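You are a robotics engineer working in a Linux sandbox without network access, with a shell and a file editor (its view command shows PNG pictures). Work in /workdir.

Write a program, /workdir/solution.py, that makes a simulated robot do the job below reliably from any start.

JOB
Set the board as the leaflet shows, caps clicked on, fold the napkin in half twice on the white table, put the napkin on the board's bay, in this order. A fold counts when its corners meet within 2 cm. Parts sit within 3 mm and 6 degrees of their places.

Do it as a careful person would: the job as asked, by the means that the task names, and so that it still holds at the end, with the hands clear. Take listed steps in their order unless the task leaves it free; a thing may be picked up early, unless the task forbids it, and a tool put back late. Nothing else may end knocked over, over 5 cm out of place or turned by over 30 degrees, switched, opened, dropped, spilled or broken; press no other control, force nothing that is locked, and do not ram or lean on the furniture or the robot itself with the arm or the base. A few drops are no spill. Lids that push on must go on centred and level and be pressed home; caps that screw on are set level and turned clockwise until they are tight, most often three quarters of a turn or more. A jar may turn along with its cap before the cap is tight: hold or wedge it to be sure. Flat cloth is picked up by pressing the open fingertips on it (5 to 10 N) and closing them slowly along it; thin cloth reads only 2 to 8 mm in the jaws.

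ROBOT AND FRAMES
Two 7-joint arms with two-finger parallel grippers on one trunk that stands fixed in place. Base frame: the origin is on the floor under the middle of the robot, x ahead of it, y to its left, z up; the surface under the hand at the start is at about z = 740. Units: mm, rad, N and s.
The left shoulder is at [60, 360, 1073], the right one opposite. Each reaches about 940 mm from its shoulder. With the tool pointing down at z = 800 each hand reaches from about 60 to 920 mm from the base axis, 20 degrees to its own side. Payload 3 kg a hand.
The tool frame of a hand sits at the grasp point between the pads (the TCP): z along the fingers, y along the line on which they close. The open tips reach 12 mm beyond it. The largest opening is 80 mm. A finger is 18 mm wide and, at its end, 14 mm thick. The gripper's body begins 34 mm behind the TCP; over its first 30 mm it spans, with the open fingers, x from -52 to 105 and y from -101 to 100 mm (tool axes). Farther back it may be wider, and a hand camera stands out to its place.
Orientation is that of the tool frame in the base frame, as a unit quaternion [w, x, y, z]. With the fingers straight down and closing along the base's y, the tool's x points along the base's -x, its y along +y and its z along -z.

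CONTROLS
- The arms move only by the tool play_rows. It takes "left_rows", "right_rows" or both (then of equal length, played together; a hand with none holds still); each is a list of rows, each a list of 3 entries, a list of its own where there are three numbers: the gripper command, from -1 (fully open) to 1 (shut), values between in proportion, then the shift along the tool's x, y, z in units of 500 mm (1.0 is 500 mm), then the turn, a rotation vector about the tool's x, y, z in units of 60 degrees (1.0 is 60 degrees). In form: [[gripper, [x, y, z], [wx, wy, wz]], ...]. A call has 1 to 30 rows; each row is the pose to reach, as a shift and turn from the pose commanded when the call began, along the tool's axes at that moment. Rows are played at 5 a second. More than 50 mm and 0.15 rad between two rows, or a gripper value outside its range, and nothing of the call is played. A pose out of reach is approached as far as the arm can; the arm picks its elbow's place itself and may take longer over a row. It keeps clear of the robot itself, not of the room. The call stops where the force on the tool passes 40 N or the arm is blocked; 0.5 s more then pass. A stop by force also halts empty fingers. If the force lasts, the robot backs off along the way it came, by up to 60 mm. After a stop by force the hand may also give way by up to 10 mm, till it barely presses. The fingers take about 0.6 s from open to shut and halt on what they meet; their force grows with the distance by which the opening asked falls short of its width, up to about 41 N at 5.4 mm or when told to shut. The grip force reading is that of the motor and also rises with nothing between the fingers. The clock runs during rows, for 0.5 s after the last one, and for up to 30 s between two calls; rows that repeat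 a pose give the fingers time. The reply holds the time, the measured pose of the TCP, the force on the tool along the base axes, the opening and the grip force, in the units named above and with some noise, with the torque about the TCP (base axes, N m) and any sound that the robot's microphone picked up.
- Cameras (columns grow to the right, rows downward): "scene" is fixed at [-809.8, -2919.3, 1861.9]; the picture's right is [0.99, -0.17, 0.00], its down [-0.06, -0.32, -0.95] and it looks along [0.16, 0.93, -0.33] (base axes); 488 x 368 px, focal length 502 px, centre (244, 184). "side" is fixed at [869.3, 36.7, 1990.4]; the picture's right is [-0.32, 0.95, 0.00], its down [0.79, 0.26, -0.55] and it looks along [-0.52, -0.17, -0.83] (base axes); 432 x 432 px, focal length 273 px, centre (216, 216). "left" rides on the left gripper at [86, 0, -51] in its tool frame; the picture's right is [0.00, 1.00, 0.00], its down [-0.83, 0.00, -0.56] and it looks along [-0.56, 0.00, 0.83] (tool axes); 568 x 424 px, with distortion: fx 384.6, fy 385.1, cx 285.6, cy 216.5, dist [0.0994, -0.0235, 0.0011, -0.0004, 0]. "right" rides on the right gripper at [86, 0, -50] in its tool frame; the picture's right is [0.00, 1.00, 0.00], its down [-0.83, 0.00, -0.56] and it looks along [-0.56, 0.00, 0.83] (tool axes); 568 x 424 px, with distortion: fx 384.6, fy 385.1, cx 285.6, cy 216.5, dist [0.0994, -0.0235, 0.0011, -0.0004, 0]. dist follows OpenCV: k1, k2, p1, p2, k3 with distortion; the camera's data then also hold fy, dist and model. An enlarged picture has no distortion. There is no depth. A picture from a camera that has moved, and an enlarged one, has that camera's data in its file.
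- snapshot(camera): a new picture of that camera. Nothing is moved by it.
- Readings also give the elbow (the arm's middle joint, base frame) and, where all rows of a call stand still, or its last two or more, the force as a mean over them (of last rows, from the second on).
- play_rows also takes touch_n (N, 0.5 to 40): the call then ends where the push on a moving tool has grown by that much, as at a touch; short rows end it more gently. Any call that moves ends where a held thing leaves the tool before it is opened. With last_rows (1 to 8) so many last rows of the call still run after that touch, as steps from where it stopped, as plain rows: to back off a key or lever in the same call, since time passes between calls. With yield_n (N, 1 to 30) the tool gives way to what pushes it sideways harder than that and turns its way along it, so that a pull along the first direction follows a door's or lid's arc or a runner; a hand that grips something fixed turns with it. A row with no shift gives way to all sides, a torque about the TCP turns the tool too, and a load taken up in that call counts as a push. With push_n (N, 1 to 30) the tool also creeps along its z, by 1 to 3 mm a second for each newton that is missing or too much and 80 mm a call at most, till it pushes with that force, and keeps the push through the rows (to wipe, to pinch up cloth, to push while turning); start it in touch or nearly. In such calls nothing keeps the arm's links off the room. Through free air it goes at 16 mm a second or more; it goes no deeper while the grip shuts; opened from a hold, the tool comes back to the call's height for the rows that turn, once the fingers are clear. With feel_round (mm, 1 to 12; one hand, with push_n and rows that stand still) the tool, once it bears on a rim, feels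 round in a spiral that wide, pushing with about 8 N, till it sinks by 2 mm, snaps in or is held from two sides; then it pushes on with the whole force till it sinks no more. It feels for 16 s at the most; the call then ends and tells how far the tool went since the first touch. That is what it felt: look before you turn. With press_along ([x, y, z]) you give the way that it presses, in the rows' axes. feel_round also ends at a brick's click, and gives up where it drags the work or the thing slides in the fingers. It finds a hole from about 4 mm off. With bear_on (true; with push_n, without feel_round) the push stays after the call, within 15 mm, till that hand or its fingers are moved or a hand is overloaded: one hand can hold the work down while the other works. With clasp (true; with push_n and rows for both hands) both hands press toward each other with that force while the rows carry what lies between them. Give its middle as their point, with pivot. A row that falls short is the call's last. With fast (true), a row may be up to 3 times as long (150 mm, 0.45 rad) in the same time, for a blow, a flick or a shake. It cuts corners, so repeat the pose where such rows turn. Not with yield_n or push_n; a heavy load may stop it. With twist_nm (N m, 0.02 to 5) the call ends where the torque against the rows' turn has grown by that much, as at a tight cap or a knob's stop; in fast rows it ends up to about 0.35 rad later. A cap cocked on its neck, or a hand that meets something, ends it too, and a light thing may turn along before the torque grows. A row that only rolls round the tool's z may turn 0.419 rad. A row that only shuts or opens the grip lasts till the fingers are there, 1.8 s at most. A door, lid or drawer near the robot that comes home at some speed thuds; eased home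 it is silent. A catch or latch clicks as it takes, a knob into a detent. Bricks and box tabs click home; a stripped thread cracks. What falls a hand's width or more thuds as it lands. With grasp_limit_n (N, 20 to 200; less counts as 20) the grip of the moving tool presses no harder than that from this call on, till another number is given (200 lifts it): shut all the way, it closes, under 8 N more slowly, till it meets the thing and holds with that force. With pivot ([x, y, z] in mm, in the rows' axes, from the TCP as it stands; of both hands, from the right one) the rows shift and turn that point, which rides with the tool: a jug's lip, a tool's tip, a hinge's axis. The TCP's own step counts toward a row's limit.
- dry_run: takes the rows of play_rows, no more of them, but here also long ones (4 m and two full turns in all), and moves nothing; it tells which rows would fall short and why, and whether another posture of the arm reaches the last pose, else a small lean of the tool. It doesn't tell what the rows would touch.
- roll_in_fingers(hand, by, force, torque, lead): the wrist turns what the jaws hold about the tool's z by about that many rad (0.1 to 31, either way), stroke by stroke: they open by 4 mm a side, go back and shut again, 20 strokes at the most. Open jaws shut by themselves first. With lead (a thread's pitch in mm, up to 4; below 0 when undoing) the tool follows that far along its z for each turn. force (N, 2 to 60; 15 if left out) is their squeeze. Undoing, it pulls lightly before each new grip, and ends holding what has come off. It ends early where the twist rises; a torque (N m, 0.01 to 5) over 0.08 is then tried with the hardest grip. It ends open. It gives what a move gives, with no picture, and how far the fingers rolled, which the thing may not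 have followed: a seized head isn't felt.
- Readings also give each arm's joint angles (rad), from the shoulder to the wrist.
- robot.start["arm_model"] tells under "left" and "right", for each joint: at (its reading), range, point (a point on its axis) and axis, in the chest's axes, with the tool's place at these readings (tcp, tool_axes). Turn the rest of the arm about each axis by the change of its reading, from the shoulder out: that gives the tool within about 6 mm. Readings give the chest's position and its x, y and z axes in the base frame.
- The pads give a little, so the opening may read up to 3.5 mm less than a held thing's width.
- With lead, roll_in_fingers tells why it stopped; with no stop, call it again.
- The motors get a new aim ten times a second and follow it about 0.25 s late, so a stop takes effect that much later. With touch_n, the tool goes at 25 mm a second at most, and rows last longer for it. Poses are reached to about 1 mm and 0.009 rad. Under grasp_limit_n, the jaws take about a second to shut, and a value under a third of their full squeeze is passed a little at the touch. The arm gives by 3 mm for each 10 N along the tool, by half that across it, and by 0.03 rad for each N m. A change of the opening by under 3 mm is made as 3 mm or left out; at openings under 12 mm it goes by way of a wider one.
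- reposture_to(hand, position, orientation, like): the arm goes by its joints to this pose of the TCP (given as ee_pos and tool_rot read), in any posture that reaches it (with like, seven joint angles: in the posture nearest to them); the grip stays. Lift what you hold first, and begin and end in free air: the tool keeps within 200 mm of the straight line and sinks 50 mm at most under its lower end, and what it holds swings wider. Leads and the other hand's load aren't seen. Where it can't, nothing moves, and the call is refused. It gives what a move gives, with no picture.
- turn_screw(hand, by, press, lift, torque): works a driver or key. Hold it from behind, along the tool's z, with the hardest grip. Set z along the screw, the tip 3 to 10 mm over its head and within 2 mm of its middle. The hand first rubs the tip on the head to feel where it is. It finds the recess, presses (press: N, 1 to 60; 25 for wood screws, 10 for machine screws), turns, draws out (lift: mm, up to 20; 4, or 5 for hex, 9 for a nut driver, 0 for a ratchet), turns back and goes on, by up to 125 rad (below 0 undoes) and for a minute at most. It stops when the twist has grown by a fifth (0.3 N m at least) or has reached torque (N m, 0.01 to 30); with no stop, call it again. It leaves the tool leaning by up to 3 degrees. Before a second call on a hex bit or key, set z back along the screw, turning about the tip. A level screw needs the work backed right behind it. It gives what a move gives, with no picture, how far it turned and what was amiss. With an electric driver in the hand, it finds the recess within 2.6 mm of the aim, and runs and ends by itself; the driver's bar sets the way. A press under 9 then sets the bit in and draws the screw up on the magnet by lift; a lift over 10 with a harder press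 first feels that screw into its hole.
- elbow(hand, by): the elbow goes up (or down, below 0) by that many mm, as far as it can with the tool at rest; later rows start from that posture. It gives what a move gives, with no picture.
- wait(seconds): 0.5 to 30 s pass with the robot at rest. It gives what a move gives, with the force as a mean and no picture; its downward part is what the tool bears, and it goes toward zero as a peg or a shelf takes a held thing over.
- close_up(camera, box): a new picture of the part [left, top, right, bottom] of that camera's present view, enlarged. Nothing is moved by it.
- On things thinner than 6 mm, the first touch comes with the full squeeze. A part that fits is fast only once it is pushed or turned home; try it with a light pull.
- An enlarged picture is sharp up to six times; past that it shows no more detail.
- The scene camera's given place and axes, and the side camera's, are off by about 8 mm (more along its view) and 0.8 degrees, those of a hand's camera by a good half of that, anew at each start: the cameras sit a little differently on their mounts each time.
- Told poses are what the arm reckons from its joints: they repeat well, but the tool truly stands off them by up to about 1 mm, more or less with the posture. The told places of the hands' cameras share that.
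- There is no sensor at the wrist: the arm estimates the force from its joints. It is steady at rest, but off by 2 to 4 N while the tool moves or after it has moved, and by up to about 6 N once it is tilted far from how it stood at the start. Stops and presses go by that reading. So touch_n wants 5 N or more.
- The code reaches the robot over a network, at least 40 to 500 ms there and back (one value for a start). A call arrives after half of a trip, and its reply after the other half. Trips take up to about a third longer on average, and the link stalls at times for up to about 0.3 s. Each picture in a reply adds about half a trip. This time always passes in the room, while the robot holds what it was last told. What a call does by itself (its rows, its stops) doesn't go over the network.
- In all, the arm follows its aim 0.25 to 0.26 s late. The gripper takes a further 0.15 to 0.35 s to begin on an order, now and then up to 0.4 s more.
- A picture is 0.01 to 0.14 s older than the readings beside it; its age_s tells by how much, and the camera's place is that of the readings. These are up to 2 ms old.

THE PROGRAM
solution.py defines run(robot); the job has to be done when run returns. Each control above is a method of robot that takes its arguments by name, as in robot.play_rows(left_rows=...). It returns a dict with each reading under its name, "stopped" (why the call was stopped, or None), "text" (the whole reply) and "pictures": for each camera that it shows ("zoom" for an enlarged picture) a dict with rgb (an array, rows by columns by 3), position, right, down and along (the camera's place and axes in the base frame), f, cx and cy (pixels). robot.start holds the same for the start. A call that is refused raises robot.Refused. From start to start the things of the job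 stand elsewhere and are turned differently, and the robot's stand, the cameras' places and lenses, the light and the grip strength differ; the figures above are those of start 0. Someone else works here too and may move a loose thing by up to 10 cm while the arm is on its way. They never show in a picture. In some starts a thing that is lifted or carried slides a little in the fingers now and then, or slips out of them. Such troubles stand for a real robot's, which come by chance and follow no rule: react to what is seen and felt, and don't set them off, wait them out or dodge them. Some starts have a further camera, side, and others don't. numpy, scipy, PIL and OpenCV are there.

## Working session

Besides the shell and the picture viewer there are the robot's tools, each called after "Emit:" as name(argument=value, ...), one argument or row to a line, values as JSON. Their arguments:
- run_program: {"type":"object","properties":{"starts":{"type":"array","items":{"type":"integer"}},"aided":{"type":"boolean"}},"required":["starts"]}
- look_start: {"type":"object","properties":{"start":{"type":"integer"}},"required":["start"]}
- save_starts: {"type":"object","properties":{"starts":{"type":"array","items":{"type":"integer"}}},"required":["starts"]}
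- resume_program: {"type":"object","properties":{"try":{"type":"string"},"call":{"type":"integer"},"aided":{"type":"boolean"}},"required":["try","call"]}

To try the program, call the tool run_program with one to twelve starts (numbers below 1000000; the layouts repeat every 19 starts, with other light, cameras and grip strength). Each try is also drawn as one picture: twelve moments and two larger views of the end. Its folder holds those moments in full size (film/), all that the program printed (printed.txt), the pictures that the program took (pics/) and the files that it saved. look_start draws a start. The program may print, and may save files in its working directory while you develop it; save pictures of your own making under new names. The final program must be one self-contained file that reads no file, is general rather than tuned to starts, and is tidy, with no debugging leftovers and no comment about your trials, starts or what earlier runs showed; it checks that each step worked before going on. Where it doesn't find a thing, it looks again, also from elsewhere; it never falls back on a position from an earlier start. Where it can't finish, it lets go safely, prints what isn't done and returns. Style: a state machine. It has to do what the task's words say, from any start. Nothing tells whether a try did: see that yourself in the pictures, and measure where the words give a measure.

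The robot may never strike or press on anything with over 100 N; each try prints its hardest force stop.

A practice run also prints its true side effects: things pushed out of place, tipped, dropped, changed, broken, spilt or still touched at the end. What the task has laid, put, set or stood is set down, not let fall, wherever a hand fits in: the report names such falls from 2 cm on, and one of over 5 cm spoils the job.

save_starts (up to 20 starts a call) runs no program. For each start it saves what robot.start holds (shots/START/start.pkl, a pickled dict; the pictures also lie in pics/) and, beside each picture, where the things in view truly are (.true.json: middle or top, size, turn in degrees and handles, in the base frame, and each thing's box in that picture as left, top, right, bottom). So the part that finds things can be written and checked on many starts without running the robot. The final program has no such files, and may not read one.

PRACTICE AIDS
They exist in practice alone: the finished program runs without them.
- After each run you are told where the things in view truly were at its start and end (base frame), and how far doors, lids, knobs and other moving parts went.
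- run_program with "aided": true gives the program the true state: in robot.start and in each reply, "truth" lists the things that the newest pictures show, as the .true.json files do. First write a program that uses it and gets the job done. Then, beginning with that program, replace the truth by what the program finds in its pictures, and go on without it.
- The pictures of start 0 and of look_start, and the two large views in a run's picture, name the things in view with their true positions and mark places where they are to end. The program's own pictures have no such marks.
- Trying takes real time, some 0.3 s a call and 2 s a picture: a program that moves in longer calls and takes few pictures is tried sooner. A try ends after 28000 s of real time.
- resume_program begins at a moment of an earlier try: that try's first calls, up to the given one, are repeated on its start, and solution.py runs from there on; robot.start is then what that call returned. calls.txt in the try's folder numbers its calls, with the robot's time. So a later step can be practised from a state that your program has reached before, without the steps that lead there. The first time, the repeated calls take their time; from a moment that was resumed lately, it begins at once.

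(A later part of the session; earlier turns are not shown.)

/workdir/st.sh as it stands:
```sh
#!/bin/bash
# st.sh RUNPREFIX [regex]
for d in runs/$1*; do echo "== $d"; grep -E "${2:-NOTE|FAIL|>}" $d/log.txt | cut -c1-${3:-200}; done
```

```bash
cd /workdir && cat src/40_parts.py src/50_room.py
```

```text
# ---------------------------------------------------------------- the parts

# Colours after white balance: ranges of hue, saturation and value.
COLOURS = {
    "copper": [((3, 22), (0.54, 1), (0.04, 2))],
    "olive": [((62, 78), (0.42, 1), (0.08, 0.9))],
    "liquid": [((47, 66), (0.12, 0.36), (0.5, 1.3))],
    "green": [((80, 165), (0.2, 1), (0.08, 0.9))],
    "gold": [((34, 50), (0.5, 1), (0.12, 2)), ((36, 85), (0.15, 1), (1.1, 2.5))],
    "wood": [((17, 32), (0.3, 0.68), (0.15, 1.05))],
    "black": [((-60, 300), (0, 0.22), (0, 0.4))],
    "red": [((-25, 2), (0.25, 1), (0.06, 1.2))],
}


@dataclass
class Part:
    """A solid of revolution, measured from the middle of its foot."""
    name: str
    profile: list       # (radius, height) up its outside
    rings: list         # (radius, height) of the circles that show as edges
    patches: list       # (colour, height, radius) of discs that show that colour from above
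    grip_height: float
    host: str = ""      # the part that takes it, if not a recess of the board
    seat_z: float = RECESS_FLOOR        # height of its foot when it is home
    depth: float = 8.5                  # how far it sinks into its seat
    click_force: float = 0.0
    clear: bool = False

    @property
    def height(self):
        return self.profile[-1][1]

    @property
    def radius(self):
        return max(r for r, _ in self.profile)

    def radius_at(self, height):
        radii, heights = np.transpose(self.profile)
        return np.interp(height, heights, radii, left=0, right=0)


@dataclass
class Place:
    """Where a part's foot is, and which way its top points."""
    foot: np.ndarray
    axis: np.ndarray

    def point(self, height):
        return self.foot + height * self.axis

    @property
    def upright(self):
        return self.axis[2] > 0.99


# In the leaflet's order.
PARTS = {part.name: part for part in [
    Part("cup", [(26, 0), (28, 42)], [(25.3, 0.5), (27.9, 42), (26.4, 42)], [("copper", 42, 24)], 30),
    Part("carafe", [(20.3, 0), (20.3, 47), (8.5, 67), (8.5, 88)], [(20.4, 2), (18.5, 45.5), (8.4, 88), (6.5, 88)],
         [("liquid", 44.5, 16)], 78, host="cup", seat_z=RECESS_FLOOR + 4, depth=38, clear=True),
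    Part("stopper", [(5, 0), (6, 2), (6, 12), (11, 12.1), (11, 22), (9, 24)],
         [(5.3, 0.4), (11, 12.1), (11, 22), (9, 24)], [("wood", 23, 9)], 20,
         host="carafe", seat_z=RECESS_FLOOR + 81, depth=12, click_force=26),
    Part("glass", [(27, 0), (27, 2), (3.5, 8), (3.5, 55), (19, 65), (29, 87), (29, 112)],
         [(28.7, 112.2), (27.5, 112.2), (26.8, 1)], [], 98, clear=True),
    Part("dish", [(21.6, 0), (21.6, 6), (24, 27)], [(23.9, 27), (20.6, 0.6)], [("olive", 20, 13)], 25),
    Part("atomiser", [(10.3, 0), (10.3, 58), (7.5, 58.1), (7.5, 67), (5, 67.1), (5, 77)],
         [(10.3, 0.3), (10.3, 15), (10.3, 47), (10.3, 58), (7.5, 58.1), (7.5, 66.5), (5, 76.5)],
         [("gold", 70, 4), ("green", 54, 10)], 49),
    Part("cap", [(10.4, 0), (10.4, 23), (9.4, 24)], [(10.4, 0.3), (10.4, 23), (9.4, 24)], [("gold", 22, 9)], 19,
         host="atomiser", seat_z=RECESS_FLOOR + 58, depth=19, click_force=15),
]}


def colour_mask(view, white, colour):
    hsv = cv2.cvtColor(np.float32(cv2.GaussianBlur(view.rgb, (0, 0), 0.8) / white), cv2.COLOR_RGB2HSV)
    hsv[..., 0] = (hsv[..., 0] + 60) % 360 - 60
    masks = [cv2.inRange(hsv, *map(tuple, np.float64(ranges).T)) for ranges in COLOURS[colour]]
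    return np.float32(np.any(masks, 0))


def table_colour(views, board):
    """The colour in which a camera shows the white table round the board."""
    colours = []
    for view in views:
        points, tangents, outline = board_edges(board, view.eye)
        pixels = view.project(to_base(board, (points + 14 * np.cross(tangents, UP))[outline]))
        colours.append(sample(view.rgb, pixels)[view.shows(pixels)])
    colours = np.concatenate(colours)
    return np.median(colours[colours[:, 1] >= np.median(colours[:, 1])], 0)


def contour(part, foot, axis, eye):
    """Points and tangents of the part's edges and outline as seen from eye, relative to its foot."""
    rise = (eye - foot) @ axis
    flat = eye - foot - rise * axis
    front = unit(flat + vec(1e-6, 2e-6, 0))
    side = np.cross(axis, front)
    points, tangents = [], []
    for radius, height in part.rings:
        angles = np.linspace(0, 2 * np.pi, int(20 + 1.5 * radius), endpoint=False)[:, None]
        outward = np.cos(angles) * front + np.sin(angles) * side
        points.append(radius * outward + height * axis)
        tangents.append(np.cross(axis, outward))
    for (r0, h0), (r1, h1) in zip(part.profile, part.profile[1:]):
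        cosine = (r0 + (r1 - r0) / (h1 - h0) * (rise - h0)) / max(norm(flat), 1e-6)
        count = int((h1 - h0) * norm(flat) / norm(eye - foot) / (3 if part.clear else 2))
        if abs(cosine) < 0.9 and count:
            for sign in (-1, 1):
                outward = cosine * front + sign * np.sqrt(1 - cosine ** 2) * side
                start, end = r0 * outward + h0 * axis, r1 * outward + h1 * axis
                points.append(start + (np.arange(count)[:, None] + 0.5) / count * (end - start))
                tangents.append(np.tile(unit(end - start), (count, 1)))
    points, tangents = np.concatenate(points), np.concatenate(tangents)
    if part.clear:
        return points, tangents
    rays = points[:, None] + unit(eye - foot - points)[:, None] * np.geomspace(1, 80, 24)[:, None]
    heights = rays @ axis
    hidden = (norm(rays - heights[..., None] * axis) < part.radius_at(heights) - 0.3).any(1)
    return points[~hidden], tangents[~hidden]


def match(view, part, foot, axis, shifts, blur, most=400):
    """How well the part's contour matches the picture for each shift of it; blur is in mm."""
    points, tangents = (a[::1 + len(a) // most] for a in contour(part, foot, axis, view.eye))
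    pixels_per_mm = view.scale(foot + axis * part.height / 2)
    strength, seen = view.edge_strength(foot + shifts[:, None] + points, tangents, blur * pixels_per_mm)
    return strength.sum(1) / np.maximum(seen.sum(1), 0.6 * len(points))


def fit_place(view, part, foot, axis=UP, reach=6.0, finest=0.1):
    """Slide the part's contour over the table to where it matches best. Returns the foot and the match."""
    while True:
        step = reach / 6
        shifts = grid(span(reach, step), span(reach, step), [0])
        scores = match(view, part, foot, axis, shifts, max(0.6 * step, 0.2))
        foot = foot + shifts[scores.argmax()]
        if step <= finest:
            return foot, float(scores.max())
        reach = 1.8 * step


def fit_pose(views, part, foot, axis, shifts, turns, pivot, doubt=0.02):
    """Move the part's contour to where it matches the pictures best.

    It may be shifted by about each of the vectors in shifts, and turned round pivot by about each of the
    rotation vectors in turns (degrees); doubt is the loss in match that going so far costs.
    Returns the foot, the axis and the match.
    """
    moves = np.array([[*shift, 0, 0, 0] for shift in shifts] + [[0, 0, 0, *np.radians(t)] for t in turns])
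    noise = np.random.default_rng(0).standard_normal((14, 300, len(moves)))
    noise[:, 0] = 0
    mean, spread = np.zeros(len(moves)), np.eye(len(moves))

    def moved(amounts, points):
        change = np.atleast_2d(amounts @ moves)
        turned = Rotation.from_rotvec(change[:, 3:]).as_matrix()
        return pivot + change[:, None, :3] + (points - pivot) @ turned.transpose(0, 2, 1), turned

    for draws in noise:
        trials = mean + draws @ spread.T
        (there,), (turned,) = moved(mean, foot[None])
        scores = 0.0
        for view in views:
            points, tangents = contour(part, there[0], turned @ axis, view.eye)
            placed, turnings = moved(trials, foot + points @ turned)
            pixels = view.project(placed)
            blur = min(6.0, 0.3 * np.median(norm(pixels - pixels[0])))
            strength, seen = view.edge_strength(placed, tangents @ turned @ turnings.transpose(0, 2, 1), blur)
            scores = scores + strength.sum(1) / max(seen[0].sum(), 0.3 * len(points)) / len(views)
        best = trials[np.argsort(doubt * (trials ** 2).sum(1) - scores)[:30]]
        spread = np.linalg.cholesky(0.7 * np.cov(best.T) + 0.3 * spread @ spread.T)
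        mean = best.mean(0)
    (there,), (turned,) = moved(mean, foot[None])
    return there[0], turned @ axis, float(scores[0])


def disc(radius, step):
    offsets = grid(span(np.ceil(radius / step) * step, step), span(np.ceil(radius / step) * step, step))
    inside = np.float32(norm(offsets) <= radius)
    side = int(np.sqrt(len(inside)))
    return inside.reshape(side, side) / inside.sum()


def likeness(view, white, part, xs, ys, z):
    """For each place on a grid: how much a part standing there at height z agrees with the picture's colours."""
    step = xs[1] - xs[0]
    if not part.patches:
        radius, height = np.mean(part.rings[:2], 0)
        shade = np.log(view.rgb[..., 1] + 10)
        width = 2 * int(max(2, 1.5 * view.focal[0] / (view.eye[2] - z - height))) + 1
        lines = cv2.morphologyEx(shade, cv2.MORPH_BLACKHAT, np.ones((width, width)))
        lines, valid = view.flat(cv2.dilate(np.tanh(5 * lines), np.ones((3, 3))), xs, ys, z + height)
        angles = np.linspace(0, 2 * np.pi, 200)
        half = int(radius / step) + 2
        ring = np.zeros((2 * half + 1, 2 * half + 1), np.float32)
        ring[tuple(np.int32(np.round(half + radius / step * vec(np.cos(angles), np.sin(angles)))))] = 1
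        lines = lines * valid
        return cv2.filter2D(lines, -1, ring / ring.sum()) - cv2.filter2D(lines, -1, disc(radius + 10, step))
    score = 1.0
    for colour, height, radius in part.patches:
        mask, valid = view.flat(colour_mask(view, white, colour), xs, ys, z + height)
        mask = mask * valid
        share = cv2.filter2D(mask, -1, disc(radius, step))
        around = cv2.filter2D(mask, -1, disc(2 * part.radius + 20, step))
        score = score * np.maximum(share - around, 0)
    return score ** (1 / len(part.patches))


def sightings(view, white, part, xs, ys, z=TABLE):
    """Likely places of a standing part in one picture, as (score, foot)."""
    scores = cv2.GaussianBlur(np.float32(likeness(view, white, part, xs, ys, z)), (0, 0), 0.7)
    peaks = np.argwhere((scores == cv2.dilate(scores, np.ones((13, 13)))) & (scores > 0.12))
    found = []
    for i, j in sorted(peaks, key=lambda p: -scores[tuple(p)])[:5]:
        foot, fit = fit_place(view, part, vec(xs[i], ys[j], z), reach=9.0, finest=0.5)
        found.append((float(scores[i, j]) * fit, foot))
    return found


def resting_places(part):
    """The ways in which a part can rest with its middle over the origin."""
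    places = [Place(0 * UP, UP), Place(part.height * UP, -UP)]
    return places + [Place(part.radius * UP - part.height / 2 * level(a), level(a)) for a in range(0, 360, 15)]


def tint(views, white, part, middles):
    """How much of the part's own colours the pictures show at these points (0 to 1)."""
    if not part.patches:
        return np.ones(len(middles))
    shares = []
    for view in views:
        mask = np.max([colour_mask(view, white, colour) for colour, _, _ in part.patches], 0)
        size = 1 + int(0.7 * max(part.radius, part.height / 2) * view.scale(middles.mean(0)))
        shares.append(sample(cv2.blur(mask, (2 * size, 2 * size)), view.project(middles)))
    return np.minimum(5 * np.min(shares, 0), 1)


def scan(views, white, part, board, near, reach):
    """Likely places of a part that may stand or lie anywhere near a point, as (match, place), best first."""
    step = max(2.5, part.radius / 5)
    spots = vec(*near[:2], 0) + grid(span(reach, step), span(reach, step), [0])
    spots[:, 2] = ground(board, spots)
    tints = tint(views, white, part, spots + min(part.radius, part.height / 2) * UP)
    spots, tints = spots[tints > 0.3], tints[tints > 0.3]
    rough = []
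    for tile in np.unique(spots[:, :2] // 70, axis=0):
        inside = (spots[:, :2] // 70 == tile).all(1)
        middle = spots[inside].mean(0)
        for rest in resting_places(part):
            scores = tints[inside] * np.mean([match(view, part, middle + rest.foot, rest.axis, spots[inside] - middle,
                                                    0.55 * step, 48) for view in views], 0)
            rough.append((scores.max(), Place(spots[inside][scores.argmax()] + rest.foot, rest.axis)))
    rough.sort(key=lambda guess: -guess[0])
    tried, found = [], []
    for _, place in rough:
        middle = place.point(part.height / 2)
        if len(tried) < 14 and not any(norm(middle - m) < part.radius and place.axis @ a > 0.8 for m, a in tried):
            tried.append((middle, place.axis))
            turns = np.linalg.svd(place.axis[None])[2][1:] * 8
            foot, axis, score = fit_pose(views, part, place.foot, place.axis, np.eye(3) * 3, turns, middle, 0.004)
            found.append((score, Place(foot, axis)))
    return sorted(found, key=lambda guess: -guess[0])


# ---------------------------------------------------------------- keeping clear

@dataclass
class Obstacle:
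    """An upright oblong with rounded corners; with no size of its own it is a cylinder."""
    middle: np.ndarray
    top: float
    half: tuple = (0.0, 0.0)
    angle: float = 0.0
    radius: float = 0.0
    caution: float = 1.0    # the share of the usual margin that is kept from it

    def beside(self, points):
        local = abs((points[..., :2] - self.middle[:2]) @ turn("z", self.angle)[:2, :2]) - self.half
        return norm(np.maximum(local, 0)) + np.minimum(local.max(-1), 0) - self.radius

    def distance(self, points):
        return np.maximum(self.beside(points), points[..., 2] - self.top) / self.caution

    def lift(self, points, margin):
        """How far each point must rise to pass it."""
        margin = margin * self.caution
        return np.where(self.beside(points) < margin, self.top + margin - points[..., 2], -np.inf)


def board_obstacles(board):
    blocks = [(0, 0, BAY_FLOOR, BOARD_HALF), (99, 0, BOARD_TOP, (68.5, 105)), (-164, 0, BOARD_TOP, (4, 105)),
              (0, 101, BOARD_TOP, (167, 4)), (0, -101, BOARD_TOP, (167, 4))]
    return [Obstacle(on_board(board, x, y), top, half, board[2], caution=0.5) for x, y, top, half in blocks]


def part_obstacles(part, place):
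    """Cylinders that hold a part; if it stands, one for each stretch of it that is wider than all above."""
    if not place.upright:
        points = [place.point(height) for height in np.linspace(0, part.height, 5)]
        return [Obstacle(point, point[2] + part.radius, radius=part.radius) for point in points]
    found, widest = [], 0.0
    for (r0, _), (r1, top) in reversed(list(zip(part.profile, part.profile[1:]))):
        if max(r0, r1) > widest:
            widest = max(r0, r1)
            found.append(Obstacle(place.foot, place.foot[2] + top, radius=widest))
    return found


def hand_points(opening):
    """Points on the gripper's fingers, body, camera and wrist, in the tool's axes."""
    points = [grid([-9, 0, 9], vec(-1, 1) * (opening / 2 + out), [z])
              for z, thick in ((12, 14), (-5, 14), (-22, 26)) for out in (2, thick)]
    points += [grid([-half, 0, half], span(101, 101 / 8), [z]) for z, half in ((-34, 20), (-60, 26), (-95, 31))]
    points += [grid([-52, -38], [-17, 0, 17], [-42, -78]), grid([74, 91, 108], [-13, 0, 13], [-43, -78]),
               grid([40, 57], [0], [-75]), grid([0], [-95, 95], [-120, -155])]
    points += [55 * level(angle)[None] + vec(0, 0, z) for angle in range(0, 360, 30) for z in (-105, -170, -240)]
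    return np.concatenate(points)


def clearance(points, obstacles):
    """The least distance from the obstacles of each set of points (the last axis but one)."""
    return np.min([obstacle.distance(points).min(-1) for obstacle in obstacles], 0)


def carried(points, poses):
    """Points in the tool's axes, at each of the poses."""
    return np.array([pose[:3] + points @ axes_of(pose).T for pose in poses])


def route(hand, start, goal, points, obstacles, slope):
    """Poses that take the hand over the obstacles as low as is safe, climbing no steeper than slope."""
    routes = []
    for back in (0, 60, 130):
        corners = [shifted(pose, (-back, 0, 0)) for pose in (start, goal)] if back else []
        poses = np.array([start] + in_steps({hand: start}, {hand: corners + [goal]}, 19)[0][hand])
        placed = carried(points, poses)
        least = poses[:, 2] + np.max([obstacle.lift(placed, 24).max(-1) for obstacle in obstacles], 0)
        least[[0, -1]] = np.maximum(least[[0, -1]], (start[2], goal[2]))
        way = np.r_[0, np.cumsum(norm(np.diff(poses[:, :2], axis=0)))]
        poses[:, 2] = (least - slope * abs(way[:, None] - way)).max(1)
        routes.append((poses[:, 2].max() + 0.6 * back + 20 * max(strain(hand, pose, 0) for pose in poses), poses))
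    poses = min(routes, key=lambda way: way[0])[1]
    bends = [i for i in range(1, len(poses) - 1) if norm(poses[i - 1] - 2 * poses[i] + poses[i + 1]) > 0.5]
    return [poses[0], *poses[bends], poses[-1], goal]


def coloured_obstacles(views, whites, colour, xs, ys, top, least_area):
    """Low things of one colour lying on the table, each as an oblong."""
    votes, seen = 0.0, 0.0
    for view, white in zip(views, whites):
        mask, valid = view.flat(colour_mask(view, white, colour), xs, ys, (TABLE + top) / 2)
        votes, seen = votes + mask * valid, seen + valid
    step = xs[1] - xs[0]
    mask = cv2.morphologyEx(np.uint8(votes > 0.6 * seen), cv2.MORPH_OPEN, np.ones((int(16 / step),) * 2))
    obstacles = []
    for outline in cv2.findContours(mask, cv2.RETR_EXTERNAL, cv2.CHAIN_APPROX_NONE)[0]:
        if cv2.contourArea(outline) * step ** 2 > least_area:
            middle, size, angle = cv2.minAreaRect(np.float32(np.c_[xs[outline[:, 0, 1]], ys[outline[:, 0, 0]]]))
            obstacles.append(Obstacle(vec(*middle), top, tuple(vec(*size) / 2), angle))
    return obstacles


def leaflet_foot(views, board):
    """The middle and heading of the long dark line on which the leaflet stands behind the board, or None."""
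    step = 2.0
    xs, ys = board[0] + np.arange(150, 520, step), board[1] + np.arange(-420, 480, step)
    votes, seen = 0.0, 0.0
    for view in views:
        lines = cv2.morphologyEx(np.log(view.rgb[..., 1] + 10), cv2.MORPH_BLACKHAT, np.ones((7, 7)))
        lines, valid = view.flat(cv2.dilate(np.tanh(5 * lines), np.ones((3, 3))), xs, ys, TABLE + 1)
        votes, seen = votes + lines * valid, seen + valid
    lines = np.float32(votes / np.maximum(seen, 1))
    angles, scores = span(12, 0.75), []
    for angle in angles:
        kernel = np.zeros((51, 211), np.float32)
        kernel[np.int32(np.round(25 - np.tan(np.radians(angle)) * span(105, 1))), np.arange(211)] = 1 / 211
        scores.append(cv2.filter2D(lines, -1, kernel, borderType=cv2.BORDER_CONSTANT))
    scores = np.array(scores)
    scores[:, xs < board[0] + BOARD_HALF[0] + 15] = 0
    by_distance = scores.max((0, 2))
    if by_distance.max() < 0.35:
        return None
    nearest = int(np.argmax(by_distance > 0.75 * by_distance.max()))
    k, i, j = np.unravel_index(scores[:, nearest:nearest + 4].argmax(), scores[:, nearest:nearest + 4].shape)
    return vec(xs[nearest + i], ys[j], angles[k])


def leaflet_obstacles(foot):
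    """The leaflet is a tent, 265 high, that leans back from its foot."""
    middle = vec(*foot[:2], 0) + 96 * level(foot[2])
    return [Obstacle(middle, TABLE + 265 * (i + 1) / 8, (99 - 12 * i, 235), foot[2]) for i in range(8)]
```

```bash
cd /workdir && cat src/70_job.py; cat debug.py
```

```text
# ---------------------------------------------------------------- the job

@dataclass
class Plan:
    """How one hand takes a part and where it sets it down."""
    hand: str
    pick: np.ndarray
    put: np.ndarray
    goal: Place
    final: bool
    cost: float


def tilt_for(held, axis, yaw):
    """The tilt of the hand at which what it holds has that axis."""
    return (np.degrees(np.arctan2(-held.axis[0], -held.axis[2]) - np.arctan2(axis @ level(yaw), axis[2])) + 180) % 360 - 180


def in_tool_axes(place, pose):
    return Place((place.foot - pose[:3]) @ axes_of(pose), place.axis @ axes_of(pose))


def in_base_axes(held, pose):
    return Place(pose[:3] + axes_of(pose) @ held.foot, axes_of(pose) @ held.axis)


def pose_for(held, goal, yaw):
    """The pose of the hand that brings what it holds to the goal."""
    pose = pose_of(goal.foot, yaw, tilt_for(held, goal.axis, yaw))
    return shifted(pose, -axes_of(pose) @ held.foot)


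class Job:
    """A state machine: each state is a method that returns the next state."""

    def __init__(self, robot):
        self.arms = Arms(robot)
        self.mounts = {hand: np.zeros(7) for hand in HANDS}
        self.whites = {}
        self.board = None
        self.fixed = []
        self.places = {}        # where each part is known to be
        self.lost = {}          # where each missing part was last
        self.home = []
        self.part = None
        self.plan = None
        self.held = None        # the place of the part in the tool's axes
        self.tries = Counter()

    def run(self):
        state = self.find_board
        while state:
            try:
                state = state()
            except (Failed, self.arms.robot.Refused) as trouble:
                print(f"{state.__name__}: {trouble}")
                state = self.recover

    # ------------------------------------------------------------ moving about

    def obstacles(self, without=None):
        found = [Obstacle(vec(0, 0), TABLE, radius=5000, caution=0.5)] + self.fixed
        if self.board is not None:
            found += board_obstacles(self.board)
        for name, place in self.places.items():
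            if name != without:
                found += part_obstacles(PARTS[name], place)
        return found + [Obstacle(point, BOARD_TOP + PARTS[name].height, radius=130)
                        for name, point in self.lost.items() if name != without]

    def park(self, hand):
        if norm(self.arms.pose(hand)[:2] - PARKED[hand][:2]) > 30:
            self.arms.move(hand, *route(hand, self.arms.pose(hand), PARKED[hand], hand_points(OPEN), self.obstacles(), 0))

    def travel(self, hand, goal):
        """Take the empty hand up as far as need be, across, and down to the goal."""
        self.park(other(hand))
        self.arms.openings[hand] = OPEN
        self.arms.move(hand, *route(hand, self.arms.pose(hand), goal, hand_points(OPEN), self.obstacles(), 0), goal)

    def view(self, hand, box=None):
        return View(self.arms.picture(hand, box), self.mounts[hand])

    def look(self, hand, point, height, yaw=0.0):
        """A picture of a point of the table from that height, as steeply as the arm can reach."""
        poses = []
        for tilt in range(-25, 26, 5):
            eye = vec(*point[:2], TABLE + height) - height * np.tan(np.radians(CAMERA_SLANT + tilt - 4)) * level(yaw)
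            poses.append(pose_of(eye - axes_of(pose_of(eye, yaw, tilt)) @ CAMERA, yaw, tilt))
        self.travel(hand, min(poses, key=lambda pose: strain(hand, pose, 30) + pose[4] / 100))
        self.arms.settle(hand)
        return self.view(hand)

    # ------------------------------------------------------------ getting to know the table

    def find_board(self):
        arms = self.arms
        for hand in HANDS:
            arms.move(hand, at_height(arms.pose(hand), max(arms.pose(hand)[2], 1060)))
        arms.follow({hand: [at_height(PARKED[hand], 1080)] for hand in HANDS})
        pictures = []
        for points in ([(450, -150), (690, -100)], [(450, 200), (690, 200)], [(450, -450), (690, -450)]):
            pictures += [self.look(nearer_hand(point), point, 440).picture for point in points]
            views = [View(picture, np.zeros(7)) for picture in pictures]
            rough, score = search_board(views)
            if score > 0.35 and fit_board(views[-2:], rough, np.zeros(7))[2] > 0.5:
                self.board = rough
                return self.calibrate
        raise Failed("the board is not to be seen")

    def calibrate(self):
        """Find how each hand's camera sits, from pictures of the board taken from all round."""
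        for hand, side in (("left", 1), ("right", -1)):
            middle = on_board(self.board, -30, 40 * side, TABLE + 190)
            views = [self.look(hand, on_board(self.board, -60, 30 * side), 380)]
            for angle in (-130, -40, 50):
                self.travel(hand, pose_of(middle, arm_heading(hand, middle) + side * angle))
                self.arms.settle(hand)
                views.append(self.view(hand))
            views.append(self.look(hand, on_board(self.board, 70, 0), 290))
            board, mount, share = fit_board(views, self.board, np.zeros(7))
            if share < 0.55:
                raise Failed(f"the {hand} camera does not agree with the board")
            self.board, self.mounts[hand] = board, mount
            self.whites[hand] = table_colour(views, board)
        return self.survey

    def search_area(self):
        return self.board[0] + np.arange(-230, 400, 1.5), self.board[1] + np.arange(-300, 640, 1.5)

    def survey(self):
        """Find the loose parts and what else stands on the table."""
        hands, views = [], []
        rounds = [[("right", -70, -120), ("right", 160, -120), ("right", 190, 60),
                   ("left", 180, 220), ("left", 160, 440), ("left", -70, 320)],
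                  [("left", 60, 330), ("left", 280, 330), ("left", -100, 500), ("left", 250, 560),
                   ("right", 40, -220), ("right", 280, -200), ("right", -160, -220)]]
        for stops, height in zip(rounds, (420, 370)):
            for hand, x, y in stops:
                hands.append(hand)
                views.append(self.look(hand, on_board(self.board, x, y), height))
            whites = [self.whites[hand] for hand in hands]
            if all([self.spot(part, views, whites) for part in PARTS.values()]):
                break
        xs, ys = self.search_area()
        foot = leaflet_foot(views, self.board)
        if foot is None:
            farthest = [p.foot[0] + 45 for p in self.places.values() if abs(p.foot[1] - self.board[1] - 25) < 200]
            foot = vec(max([self.board[0] + 200, *farthest]), self.board[1] + 25, 0)
        bottles = Obstacle(on_board(self.board, 0, -800), TABLE + 108, (600, 490), self.board[2])
        self.fixed = leaflet_obstacles(foot) + [bottles]
        self.fixed += coloured_obstacles(views, whites, "green", xs, ys, TABLE + 35, 3000)
        self.fixed += coloured_obstacles(views, whites, "black", xs, ys[ys > self.board[1] + 110], TABLE + 12, 2000)
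        return self.choose

    def spot(self, part, views, whites):
        """Note where a loose part stands, if the pictures show it."""
        found = []
        for view, white in zip(views, whites):
            for score, foot in sightings(view, white, part, *self.search_area()):
                off_board = (abs(in_board_axes(self.board, foot)) > BOARD_HALF + 5).any()
                if score > 0.1 and off_board and not self.taken(view, part, Place(foot, UP)):
                    found.append((score, foot))
        if found:
            self.places[part.name] = Place(max(found, key=lambda sighting: sighting[0])[1], UP)
        return bool(found)

    def taken(self, view, part, place):
        """Whether what shows at that place is the atomiser's gilt top rather than the cap."""
        if part.name != "cap" or "atomiser" not in self.places:
            return False
        top = self.places["atomiser"].point(68)
        return norm(view.project(place.point(part.height / 2)) - view.project(top)) < 16 * view.scale(top)

    def lose(self, part, near):
        self.places.pop(part.name, None)
        self.lost[part.name] = near

    def search(self):
        """Look closely for a missing part, standing or lying: first where it was last, then all over."""
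        part = self.part
        spots = [on_board(self.board, x, y) for x in (150, -80) for y in (-170, 40, 250, 460)]
        if part.name in self.lost:
            last = self.lost[part.name]
            spots = [last] + sorted(spots, key=lambda spot: norm(spot[:2] - last[:2]))
        for near in spots:
            hand = nearer_hand(near)
            views = [self.look(hand, near, 330, arm_heading(hand, near) + angle) for angle in (-35, 35)]
            for score, place in scan(views, self.whites[hand], part, self.board, near, 140):
                others = [p.point(PARTS[name].height / 2) for name, p in self.places.items() if name != part.host]
                free = all(norm(place.point(part.height / 2) - middle) > 20 for middle in others)
                if score > 0.27 and free and not any(self.taken(view, part, place) for view in views):
                    self.note = (score, place.point(part.height / 2), place.axis)
                    self.places[part.name] = self.settled(part, place)
                    self.lost.pop(part.name, None)
                    return self.choose
        raise Failed(f"the {part.name} is nowhere to be seen")

    def settled(self, part, place):
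        """The place, put right by the knowledge that a part rests on the table or the board."""
        middle = place.point(part.height / 2)
        floor = float(ground(self.board, middle))
        if place.axis[2] > 0.99 and abs(place.foot[2] - floor) < 4:
            return Place(vec(*middle[:2], floor), UP)
        if abs(place.axis[2]) < 0.15 and abs(middle[2] - part.radius - floor) < 4:
            axis = level(heading(place.axis))
            return Place(vec(*middle[:2], floor + part.radius) - part.height / 2 * axis, axis)
        return place

    # ------------------------------------------------------------ planning a move

    def seat_of(self, part):
        """Where the part belongs."""
        if not part.host:
            return Place(on_board(self.board, *RECESSES[part.name][:2], part.seat_z), UP)
        foot = self.places[part.host].foot
        if part.name == "carafe":
            foot = (foot + self.seat_of(PARTS[part.host]).foot) / 2
        return Place(vec(*foot[:2], part.seat_z), UP)

    def pick_pose(self, yaw, tilt):
        """The pose in which the fingers hold the part where it is; they close across a leaning one."""
        part, place = self.part, self.places[self.part.name]
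        if abs(place.axis[2]) < 0.99:
            yaw += (heading(place.axis) - yaw + 90) % 180 - 90
        point = place.point(part.grip_height if place.axis[2] > -0.9 else part.height / 3)
        tips = 12 * np.cos(np.radians(tilt)) + 9 * abs(np.sin(np.radians(tilt)))
        return pose_of(vec(*point[:2], max(point[2], ground(self.board, point) + tips + 2.5)), yaw, tilt)

    def ranked(self, hand, poses, opening, obstacles):
        """Of poses to come straight down to, the best few that differ, with their costs."""
        gaps = clearance(carried(hand_points(opening), poses), obstacles)
        costs = np.maximum(0, 16 - gaps) ** 2 / 6
        for i, pose in enumerate(poses):
            costs[i] += abs(pose[3] - arm_heading(hand, pose)) / 15
            costs[i] += max(strain(hand, shifted(pose, z * UP), 30) for z in (0, 100)) / 3
        best = []
        for i in np.argsort(costs):
            if gaps[i] > 2.5 and strain(hand, poses[i], 0) == 0 and all(abs(poses[i][3] - p[3]) > 50 for _, p in best):
                best.append((costs[i], poses[i]))
        return best[:2]

    def goals(self):
        """Where the part may be put, as (place, cost): home, or else in the bay for the next move."""
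        part, place = self.part, self.places[self.part.name]
        bay = on_board(self.board, *BAY_MIDDLE, BAY_FLOOR)
        goals = [(self.seat_of(part), 0)]
        if not (place.upright and norm(place.foot[:2] - bay[:2]) < 40):
            goals.append((Place(bay, UP), 22))
        if not place.upright:
            axis = level((-90, 180, 90, 0)[self.tries["laid"] % 4])
            goals.append((Place(bay + part.radius * UP - part.grip_height * axis, axis), 70))
        return goals

    def plans(self, hand):
        part, place = self.part, self.places[self.part.name]
        width = 2 * part.radius_at(part.grip_height)
        obstacles = self.obstacles(without=part.name)
        for tilt in (0, 7, 14, 21, -10, -20, -30) if place.upright else range(-60, 26, 5):
            yaws = free_yaws(hand, place.foot)
            picks = [self.pick_pose(yaw, tilt) for yaw in (yaws if abs(place.axis[2]) >= 0.99 else yaws[::9])]
            picks = [pick for pick in picks if yaws[0] <= pick[3] <= yaws[-1]]
            for pick_cost, pick in self.ranked(hand, picks, min(OPEN, width + 16), obstacles):
                held = in_tool_axes(place, pick)
                for goal, extra in self.goals():
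                    yaws = free_yaws(hand, goal.foot)
                    if not goal.upright:
                        yaws = [yaw for yaw in heading(goal.axis) + span(360, 180) if yaws[0] <= yaw <= yaws[-1]]
                    puts = [put for put in (pose_for(held, goal, yaw) for yaw in yaws) if -72 < put[4] < 56]
                    for cost, put in self.ranked(hand, puts, width + 10, obstacles) if puts else []:
                        slant = 0.3 * abs(put[4]) if place.upright or not goal.upright else 0.1 * abs(put[4])
                        yield Plan(hand, pick, put, goal, extra == 0, pick_cost + cost + extra + slant)

    def choose(self):
        """Take the next part of the leaflet and plan which hand moves it, and how."""
        waiting = [part for part in PARTS.values() if part.name not in self.home]
        if not waiting:
            return self.find_napkin
        missing = [part for part in waiting if part.name not in self.places]
        self.part = (missing or waiting)[0]
        if missing:
            return self.search
        self.tries[self.part.name] += 1
        plans = sorted((plan for hand in HANDS for plan in self.plans(hand)), key=lambda plan: plan.cost)
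        for plan in plans[:25]:
            self.park(other(plan.hand))
            over_pick, over_put = shifted(plan.pick, 80 * UP), shifted(plan.put, (self.part.depth + 30) * UP)
            if self.arms.can_follow(plan.hand, [over_pick, plan.pick, over_pick, over_put, plan.put]):
                self.plan = plan
                return self.approach
        raise Failed(f"no hand gets at the {self.part.name}")

    # ------------------------------------------------------------ setting the board

    def refresh(self, part, view, reach):
        """Measure a part's place again; returns whether it is still about there."""
        place = self.places[part.name]
        if place.upright:
            foot, score = fit_place(view, part, place.foot, reach=reach)
            axis = UP
        else:
            foot, axis, score = fit_pose([view], part, place.foot, place.axis, np.diag([reach, reach, 1]) / 3,
                                         [6 * UP], place.point(part.height / 2))
        self.note = (foot - place.foot, score)
        if score > 0.24:
            self.places[part.name] = Place(foot, axis)
        return score > 0.24

    def approach(self):
        """Hover over the part and see whether it is still there."""
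        part, hand = self.part, self.plan.hand
        place = self.places[part.name]
        top = max(place.foot[2], place.point(part.height)[2])
        self.travel(hand, at_height(self.plan.pick, max(top + 70, self.plan.pick[2] + 85)))
        self.arms.settle(hand)
        if not self.refresh(part, self.view(hand), 9.0):
            self.lose(part, place.foot)
            raise Failed(f"the {part.name} is not where it was seen")
        return self.grasp

    def grasp(self):
        part, hand, arms = self.part, self.plan.hand, self.arms
        width = 2 * part.radius_at(part.grip_height)
        pick = self.pick_pose(*self.plan.pick[3:5])
        arms.openings[hand] = min(OPEN, width + 16)
        arms.move(hand, shifted(pick, 42 * UP), shifted(pick, 42 * UP), step=25)
        place = self.places[part.name]
        there = self.refresh(part, self.view(hand), 3.0)
        pick = self.pick_pose(*pick[3:5])
        if not there or arms.move(hand, pick, step=5, touch_n=8):
            self.lose(part, place.foot)
            raise Failed(f"the {part.name} is not under the fingers")
        arms.grip(hand, 0, 0, grasp_limit_n=28)
        held = in_tool_axes(self.places.pop(part.name), arms.pose(hand))
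        self.held = Place(held.foot * vec(1, 0, 1), unit(held.axis * vec(1, 0, 1)))
        if abs(arms.width(hand) + 1.5 - width) > 5:
            raise Dropped(f"the fingers missed the {part.name}")
        self.tries["seat"] = 0
        return self.carry

    def depth(self):
        return self.part.depth if self.plan.final else 0.0

    def over_goal(self, height):
        goal = self.seat_of(self.part) if self.plan.final else self.plan.goal
        return shifted(pose_for(self.held, goal, self.plan.put[3]), height * UP)

    def move_held(self, *poses, **options):
        hand = self.plan.hand
        touched = self.arms.move(hand, *poses, **options)
        if self.arms.width(hand) < 2 * self.part.radius_at(self.part.grip_height) - 8:
            raise Dropped("it slipped out of the fingers")
        return touched

    def carry(self):
        """Carry the part low and gently, so that little can happen to it."""
        part, hand, held = self.part, self.plan.hand, self.held
        side = vec(0, 1, 0)
        rim = [np.cos(a) * np.cross(side, held.axis) + np.sin(a) * side for a in np.radians(range(0, 360, 30))]
        ends = [held.point(height) + part.radius * np.array(rim) for height in (0, part.height)]
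        bulk = np.concatenate([hand_points(self.arms.width(hand)), *ends])
        way = route(hand, self.arms.pose(hand), self.over_goal(self.depth() + 22), bulk, self.obstacles(), 0.8)
        self.move_held(way[0], step=8)
        self.move_held(*way[1:], way[-1], step=20)
        return self.align

    def align(self):
        """Over the seat: measure it, and how the part lies in the fingers, in one picture."""
        part, hand = self.part, self.plan.hand
        self.arms.settle(hand)
        view, now = self.view(hand), self.arms.pose(hand)
        board, _, share = fit_board([view], self.board, reaches=(4, 2, 1))
        self.note = (board - self.board, share)
        if share > 0.4:
            self.board = board
        if part.host and self.plan.final:
            note = self.note
            if not self.refresh(PARTS[part.host], view, 3.0):
                self.refresh(PARTS[part.host], view, 8.0)
            self.note = note + self.note
        place = in_base_axes(self.held, now)
        side = axes_of(now)[:, 1]
        ahead = np.cross(side, UP)
        firm = fit_pose([view], part, place.foot, place.axis, [0.25 * ahead, 0.8 * side, 0.3 * UP],
                        [0.15 * side, 0.6 * ahead], now[:3])
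        slid = fit_pose([view], part, place.foot, place.axis, [2 * ahead, 0.8 * side, 5 * UP],
                        [4 * side, 0.6 * ahead], now[:3])
        foot, axis, _ = slid if slid[2] > firm[2] + (0.0 if self.tries["seat"] else 0.1) else firm
        self.note += ('firm', (firm[0] - place.foot) @ np.c_[ahead, side, UP], firm[2], 'slid', (slid[0] - place.foot) @ np.c_[ahead, side, UP], np.degrees((slid[1] - place.axis) @ ahead), slid[2])
        self.held = in_tool_axes(Place(foot, axis), now)
        return self.set_down

    def aim(self, height, offset, **options):
        """Come down in short steps to a height over the goal, evening out the arm's errors; tells of a touch."""
        hand = self.plan.hand
        for above, gain in ((12, 1.0), (6, 0.6), (0, 0.5), (0, 0.5), (0, 0.5)):
            now, goal = self.arms.pose(hand), shifted(self.over_goal(height + above), offset)
            miss = in_base_axes(self.held, goal).foot - in_base_axes(self.held, now).foot
            if norm(miss[:2]) < 0.4 and abs(miss[2]) < 1.5:
                break
            target = goal if gain == 1 else shifted(now, miss * vec(gain, gain, 1))
            if self.move_held(target, target, step=10, **options):
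                return True
        return False

    def set_down(self):
        """Lower the part till it touches; if it has not sunk into its seat, lift it and aim again."""
        part, hand, arms = self.part, self.plan.hand, self.arms
        tries, depth = self.tries["seat"], self.depth()
        offset = 1.3 * level(120 * tries) if tries > 1 else 0 * UP
        clicks = arms.clicks
        touched = self.aim(depth + 3, offset)
        if depth > 25:
            touched = self.aim(4, offset, touch_n=6)
        if not touched:
            now = arms.pose(hand)
            self.move_held(at_height(now, self.over_goal(-3)[2]), step=2, touch_n=5.5)
        short = arms.pose(hand)[2] - self.over_goal(0)[2]
        self.note = (arms.pose(hand) - self.over_goal(0))[:3]
        self.tries["clicked"] = arms.clicks - clicks
        if short < 4 or not self.plan.final:
            return self.release
        self.tries["seat"] += 1
        self.move_held(at_height(arms.pose(hand), self.over_goal(depth + 22)[2]), step=6)
        if self.tries["seat"] < 6:
            return self.align
        raise Failed(f"the {part.name} does not go into its place")

    def let_go(self, hand, rise):
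        self.arms.grip(hand, *[min(OPEN, self.arms.width(hand) + 12)] * 2)
        self.held = None
        self.arms.shift(hand, rise * UP, step=10)

    def release(self):
        part, hand = self.part, self.plan.hand
        place = self.plan.goal
        self.places[part.name] = self.seat_of(part) if self.plan.final else place
        self.tries["laid"] += not place.upright
        self.let_go(hand, 42)
        return self.inspect

    def inspect(self):
        """See that the part has stayed where it was put."""
        part, hand = self.part, self.plan.hand
        meant = self.places[part.name]
        self.arms.openings[hand] = OPEN
        self.arms.shift(hand, 35 * UP)
        self.arms.settle(hand)
        if not self.refresh(part, self.view(hand), 6.0):
            self.lose(part, meant.foot)
            raise Failed(f"the {part.name} did not stay where it was put")
        miss = norm(self.places[part.name].foot - meant.foot)
        if not self.plan.final or miss > (1.5 if part.name == "carafe" and self.tries[part.name] < 3 else 2.8):
            return self.choose
        if part.click_force and not self.tries["clicked"]:
            return self.press
        self.home.append(part.name)
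        return self.choose

    def press(self):
        """Press the stopper or the cap with the shut fingers till it clicks."""
        part, hand, arms = self.part, self.plan.hand, self.arms
        tips = self.places[part.name].point(part.height + 12.5)
        poses = [pose_of(tips, yaw) for yaw in free_yaws(hand, tips)]
        options = self.ranked(hand, poses, 0, self.obstacles(without=part.name))
        if not options:
            raise Failed(f"the {hand} hand cannot press the {part.name}")
        pose, clicks = options[0][1], arms.clicks
        self.travel(hand, shifted(pose, 45 * UP))
        arms.grip(hand, 0, 0)
        arms.move(hand, shifted(pose, 8 * UP), step=10)
        arms.move(hand, shifted(pose, -2 * UP), step=2, touch_n=5.5)
        for force in (part.click_force, part.click_force + 4, 34):
            arms.grip(hand, *[0] * 10, push_n=force)
            if arms.clicks > clicks:
                break
        arms.shift(hand, (0.55 * force + 30) * UP, step=8)
        if arms.clicks == clicks:
            raise Failed(f"the {part.name} did not click")
        self.tries["clicked"] = 1
        return self.inspect

    def find_napkin(self):
        self.look("right", on_board(self.board, 90, 0), 330)
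        return None

    def recover(self):
        """After a trouble: let go, rise, and take the job up again where it stands."""
        self.tries["trouble"] += 1
        if self.held is not None:
            hand = self.plan.hand
            self.lose(self.part, in_base_axes(self.held, self.arms.pose(hand)).foot)
            self.arms.grip(hand, OPEN, OPEN)
            self.held = None
            self.arms.shift(hand, 40 * UP, step=10)
        if self.tries["trouble"] > 6:
            return None
        return self.choose if self.fixed else self.find_board


def run(robot):
    Job(robot).run()


# ---- development only
import builtins, pickle, time, traceback, os, re
np.set_printoptions(suppress=True, precision=1, linewidth=220)
def log(*a):
    with open('log.txt', 'a') as f: builtins.print(*a, file=f)
def variant():
    m = re.search(r'start(\d+)', os.getcwd()); return int(m.group(1)) if m else -1
class Spy:
    def __init__(s, r): s.r = r; s.start = r.start; s.Refused = r.Refused; s.n = 0; s.t0 = time.time(); s.job = None; s.truth = {}; s.state = ''
    def __getattr__(s, name):
        def call(**k):
            o = getattr(s.r, name)(**k)
            T = {t['name']: t for t in o.get('truth', [])}; s.truth.update(T)
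            if name in ('snapshot', 'close_up'):
                s.n += 1; j = s.job
                o['state'] = {a: b for a, b in j.arms.reading.items() if a not in ('pictures', 'truth', 'text')}; o['cam'] = k['camera']
                o['job'] = dict(state=s.state, mounts=j.mounts, whites=j.whites, board=j.board, places={k: (v.foot, v.axis) for k, v in j.places.items()}, held=j.held and (j.held.foot, j.held.axis), part=j.part and j.part.name, poses={h: j.arms.pose(h) for h in HANDS})
                pickle.dump(o, open('snap%03d.pkl' % s.n, 'wb')); t = T.get(FULL.get(j.part and j.part.name))
                log('  SHOT', s.n, k['camera'], s.state, *([t['centre'], 'tilt', t.get('tilt')] if t else []), *([np.int32(T['napkin']['own_corners']).tolist()] if 'napkin' in T and len(j.home) == 7 else []))
            elif name == 'dry_run':
                if 'every row' not in o['text']: log('  dry', o['text'][:200])
            else:
                hs = [h for h in HANDS if h + '_rows' in k or k.get('hand') == h]
                log('  t=%.1f' % o['time'], [len(k.get(h + '_rows', [])) for h in hs][:1], {a: b for a, b in k.items() if 'rows' not in a} or '', *[f"{h[0]} {o[h+'_ee_pos']} F={o[h+'_contact_force']} T={o[h+'_torque']} w={o[h+'_grip_width']} gf={o[h+'_gripper_force']}" for h in hs], *(['STOP ' + o['stopped']] if o['stopped'] else []))
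                for l in o['text'].split('\n'):
                    if not l.startswith(('time', 'left_', 'right_', 'chest', 'right joints', 'left joints', 'stopped', 'stops so')): log('     >', l)
            return o
        return call
FULL = {'cup': 'copper cup', 'carafe': 'small carafe', 'stopper': 'carafe stopper', 'glass': 'small martini glass', 'dish': 'olive dish', 'atomiser': 'vermouth atomiser', 'cap': 'atomiser cap'}
STATES = re.findall(r'return self\.(\w+)\n', SOURCE) + ['find_board', 'recover']
def wrap(name):
    f = getattr(Job, name)
    def g(self):
        spy = self.arms.robot; spy.state = name; self.note = ''
        log('STATE', name, self.part.name if self.part else '', 't=%.0f real=%.0f' % (self.arms.reading['time'], time.time() - spy.t0))
        try: n = f(self)
        except Exception as e: log('FAIL', name, repr(e)); raise
        if name == 'calibrate': log('NOTE', self.board, {h: m.round() for h, m in self.mounts.items()})
        if name == 'survey': log('NOTE', {k: np.int32(v.foot[:2].round()).tolist() for k, v in self.places.items()}, [(o.middle[:2].round().tolist(), np.round(o.half).tolist(), round(o.angle)) for o in self.fixed[:1] + self.fixed[9:]])
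        if name == 'choose' and n.__name__ == 'approach': log('NOTE', self.part.name, self.plan.hand, self.plan.pick[:5], self.plan.put[:5], self.plan.final, '%.0f' % self.plan.cost)
        if not isinstance(self.note, str) or self.note: log('NOTE', name, self.part and self.part.name, *[np.round(v, 2).tolist() if not isinstance(v, str) else v for v in (self.note if isinstance(self.note, tuple) else [self.note])])
        return n
    g.__name__ = name; setattr(Job, name, g)
for _n in set(STATES):
    if callable(getattr(Job, _n, None)): wrap(_n)
def run(robot):
    spy = Spy(robot); spy.job = Job(spy)
    try: HOOK(spy.job); spy.job.run()
    except Exception: log(traceback.format_exc()); builtins.print(traceback.format_exc()[-500:])
def HOOK(job): pass
```

```bash
cd /workdir && ./st.sh 035_start591 'NOTE|FAIL|STATE|SHOT' 170 | head -120; cat sn.py
```

```text
== runs/035_start591
STATE find_board  t=0 real=0
  SHOT 1 right find_board
  SHOT 2 right find_board
STATE calibrate  t=13 real=20
  SHOT 3 left calibrate
  SHOT 4 left calibrate
  SHOT 5 left calibrate
  SHOT 6 left calibrate
  SHOT 7 left calibrate
  SHOT 8 right calibrate
  SHOT 9 right calibrate
  SHOT 10 right calibrate
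  SHOT 11 right calibrate
  SHOT 12 right calibrate
NOTE [ 566.  -209.3   -0.1] {'right': array([ 2.,  0., -2.,  1.,  2.,  1.,  1.]), 'left': array([ 1.,  5.,  8., -3., -6., -3., -0.])}
STATE survey  t=76 real=98
  SHOT 13 right survey
  SHOT 14 right survey
  SHOT 15 right survey
  SHOT 16 left survey
  SHOT 17 left survey
  SHOT 18 left survey
NOTE {'cup': [779, -26], 'carafe': [776, -312], 'stopper': [764, -198], 'glass': [787, 133], 'dish': [708, -414], 'atomiser': [627, -386], 'cap': [633, -70]} [([928.0, -1
STATE choose  t=104 real=142
NOTE cup right [778.5 -25.9 770.   19.9  14. ] [ 690.9 -271.5  783.     8.    14. ] True 5
STATE approach cup t=112 real=154
  SHOT 19 right approach [778.0, -26.0, 761.0] tilt 0
NOTE approach cup [-0.13, 0.09, 0.0] 0.63
STATE grasp cup t=119 real=162
  SHOT 20 right grasp [778.0, -26.0, 761.0] tilt 0
NOTE grasp cup [-0.11, 0.05, 0.0] 0.58
STATE carry cup t=125 real=171
STATE align cup t=132 real=185
  SHOT 21 right align [690.0, -271.0, 805.0] tilt 0
NOTE align cup [0.04, 0.5, -0.05] 0.7 firm [0.12, 0.09, -0.36] 0.34 slid [1.47, 0.0, -1.73] 0.96 0.51
STATE set_down cup t=133 real=188
NOTE set_down cup [0.22, -0.12, -0.69]
STATE release cup t=140 real=201
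STATE inspect cup t=143 real=205
  SHOT 22 right inspect [689.0, -272.0, 774.0] tilt 0
NOTE inspect cup [-1.0, -0.12, 0.0] 0.59
STATE choose cup t=146 real=209
NOTE carafe right [ 776.1 -312.4  818.     3.8    0. ] [ 690.4 -271.2  835.     8.     0. ] True 0
STATE approach carafe t=146 real=213
  SHOT 23 right approach [775.0, -312.0, 784.0] tilt 0
NOTE approach carafe [-0.71, 0.09, 0.0] 0.47
STATE grasp carafe t=150 real=218
  SHOT 24 right grasp [775.0, -312.0, 784.0] tilt 0
NOTE grasp carafe [0.65, 0.4, 0.0] 0.41
STATE carry carafe t=157 real=228
STATE align carafe t=161 real=241
  SHOT 25 right align [689.0, -271.0, 860.0] tilt 0
NOTE align carafe [-0.01, -0.13, 0.0] 0.74 [0.06, 0.06, 0.0] 0.36 firm [-0.17, -0.16, -0.32] 0.39 slid [0.46, -0.28, -1.61] -0.29 0.4
STATE set_down carafe t=162 real=246
NOTE set_down carafe [0.6, 0.16, -0.12]
STATE release carafe t=172 real=270
STATE inspect carafe t=175 real=274
  SHOT 26 right inspect [690.0, -271.0, 801.0] tilt 0
NOTE inspect carafe [0.3, 0.61, 0.0] 0.48
STATE choose carafe t=177 real=278
NOTE stopper right [ 763.5 -198.4  760.     7.9    0. ] [ 690.7 -270.6  854.     8.1    0. ] True 7
STATE approach stopper t=177 real=280
  SHOT 27 right approach [762.0, -199.0, 752.0] tilt 0
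NOTE approach stopper [-0.63, -0.31, 0.0] 0.46
STATE grasp stopper t=182 real=286
  SHOT 28 right grasp [791.0, -144.0, 750.0] tilt 63
FAIL grasp Failed('the stopper is not under the fingers')
STATE recover stopper t=184 real=289
STATE choose stopper t=184 real=289
STATE search stopper t=184 real=289
  SHOT 29 right search [791.0, -144.0, 750.0] tilt 63
  SHOT 30 right search [791.0, -144.0, 750.0] tilt 63
NOTE search stopper 0.36 [792.11, -143.02, 748.2] [0.57, 0.82, -0.06]
STATE choose stopper t=193 real=308
FAIL choose Failed('no hand gets at the stopper')
STATE recover stopper t=193 real=308
STATE choose stopper t=193 real=308
FAIL choose Failed('no hand gets at the stopper')
STATE recover stopper t=193 real=308
STATE choose stopper t=193 real=308
FAIL choose Failed('no hand gets at the stopper')
STATE recover stopper t=193 real=308
STATE choose stopper t=193 real=308
FAIL choose Failed('no hand gets at the stopper')
STATE recover stopper t=193 real=309
STATE choose stopper t=193 real=309
FAIL choose Failed('no hand gets at the stopper')
STATE recover stopper t=193 real=309
STATE choose stopper t=193 real=309
FAIL choose Failed('no hand gets at the stopper')
STATE recover stopper t=193 real=309
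# helpers for looking at snapshots of the real program
import pickle, glob, numpy as np, cv2, sys
from core import *
np.set_printoptions(suppress=True, precision=1, linewidth=220)
def snap(run, n):
    d = glob.glob(f'runs/{run}*')[0] if '_start' not in run else f'runs/{run}'
    return pickle.load(open(f'{d}/snap{n:03d}.pkl', 'rb'))
def pic(o): return o['pictures'].get(o['cam']) or o['pictures']['zoom']
def view_of(o, mount=None): return View(pic(o), o['job']['mounts'][o['cam']] if mount is None else mount)
def dots(img, view, pts, col=(0,255,0), s=1):
    for p in view.project(pts):
        if abs(p).max() < 1e4: cv2.circle(img, (int((p[0]+.5)*s*16-8), int((p[1]+.5)*s*16-8)), 12, col, -1, cv2.LINE_AA, 4)
    return img
def canvas(view, s=1): return cv2.resize(np.uint8(view.rgb), None, fx=s, fy=s, interpolation=cv2.INTER_CUBIC)
def sheet(imgs, cols, out='v/a.png', s=1):
    h = max(i.shape[0] for i in imgs); w = max(i.shape[1] for i in imgs)
    rows = -(-len(imgs)//cols); S = np.zeros((rows*h, cols*w, 3), np.uint8)
    for k, i in enumerate(imgs): S[k//cols*h:k//cols*h+i.shape[0], k%cols*w:k%cols*w+i.shape[1]] = i
    if s != 1: S = cv2.resize(S, None, fx=s, fy=s, interpolation=cv2.INTER_AREA)
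    cv2.imwrite(out, S[..., ::-1])
def label(img, t): cv2.putText(img, str(t), (4, 18), 0, 0.6, (255, 255, 0), 2); cv2.putText(img, str(t), (4, 18), 0, 0.6, (0, 0, 0), 1); return img
if __name__ == '__main__':
    run, cols, s = sys.argv[1], int(sys.argv[2]), float(sys.argv[3])
    sheet([label(pic(snap(run, int(n)))['rgb'].copy(), n) for n in sys.argv[4:]], cols, s=s)
```

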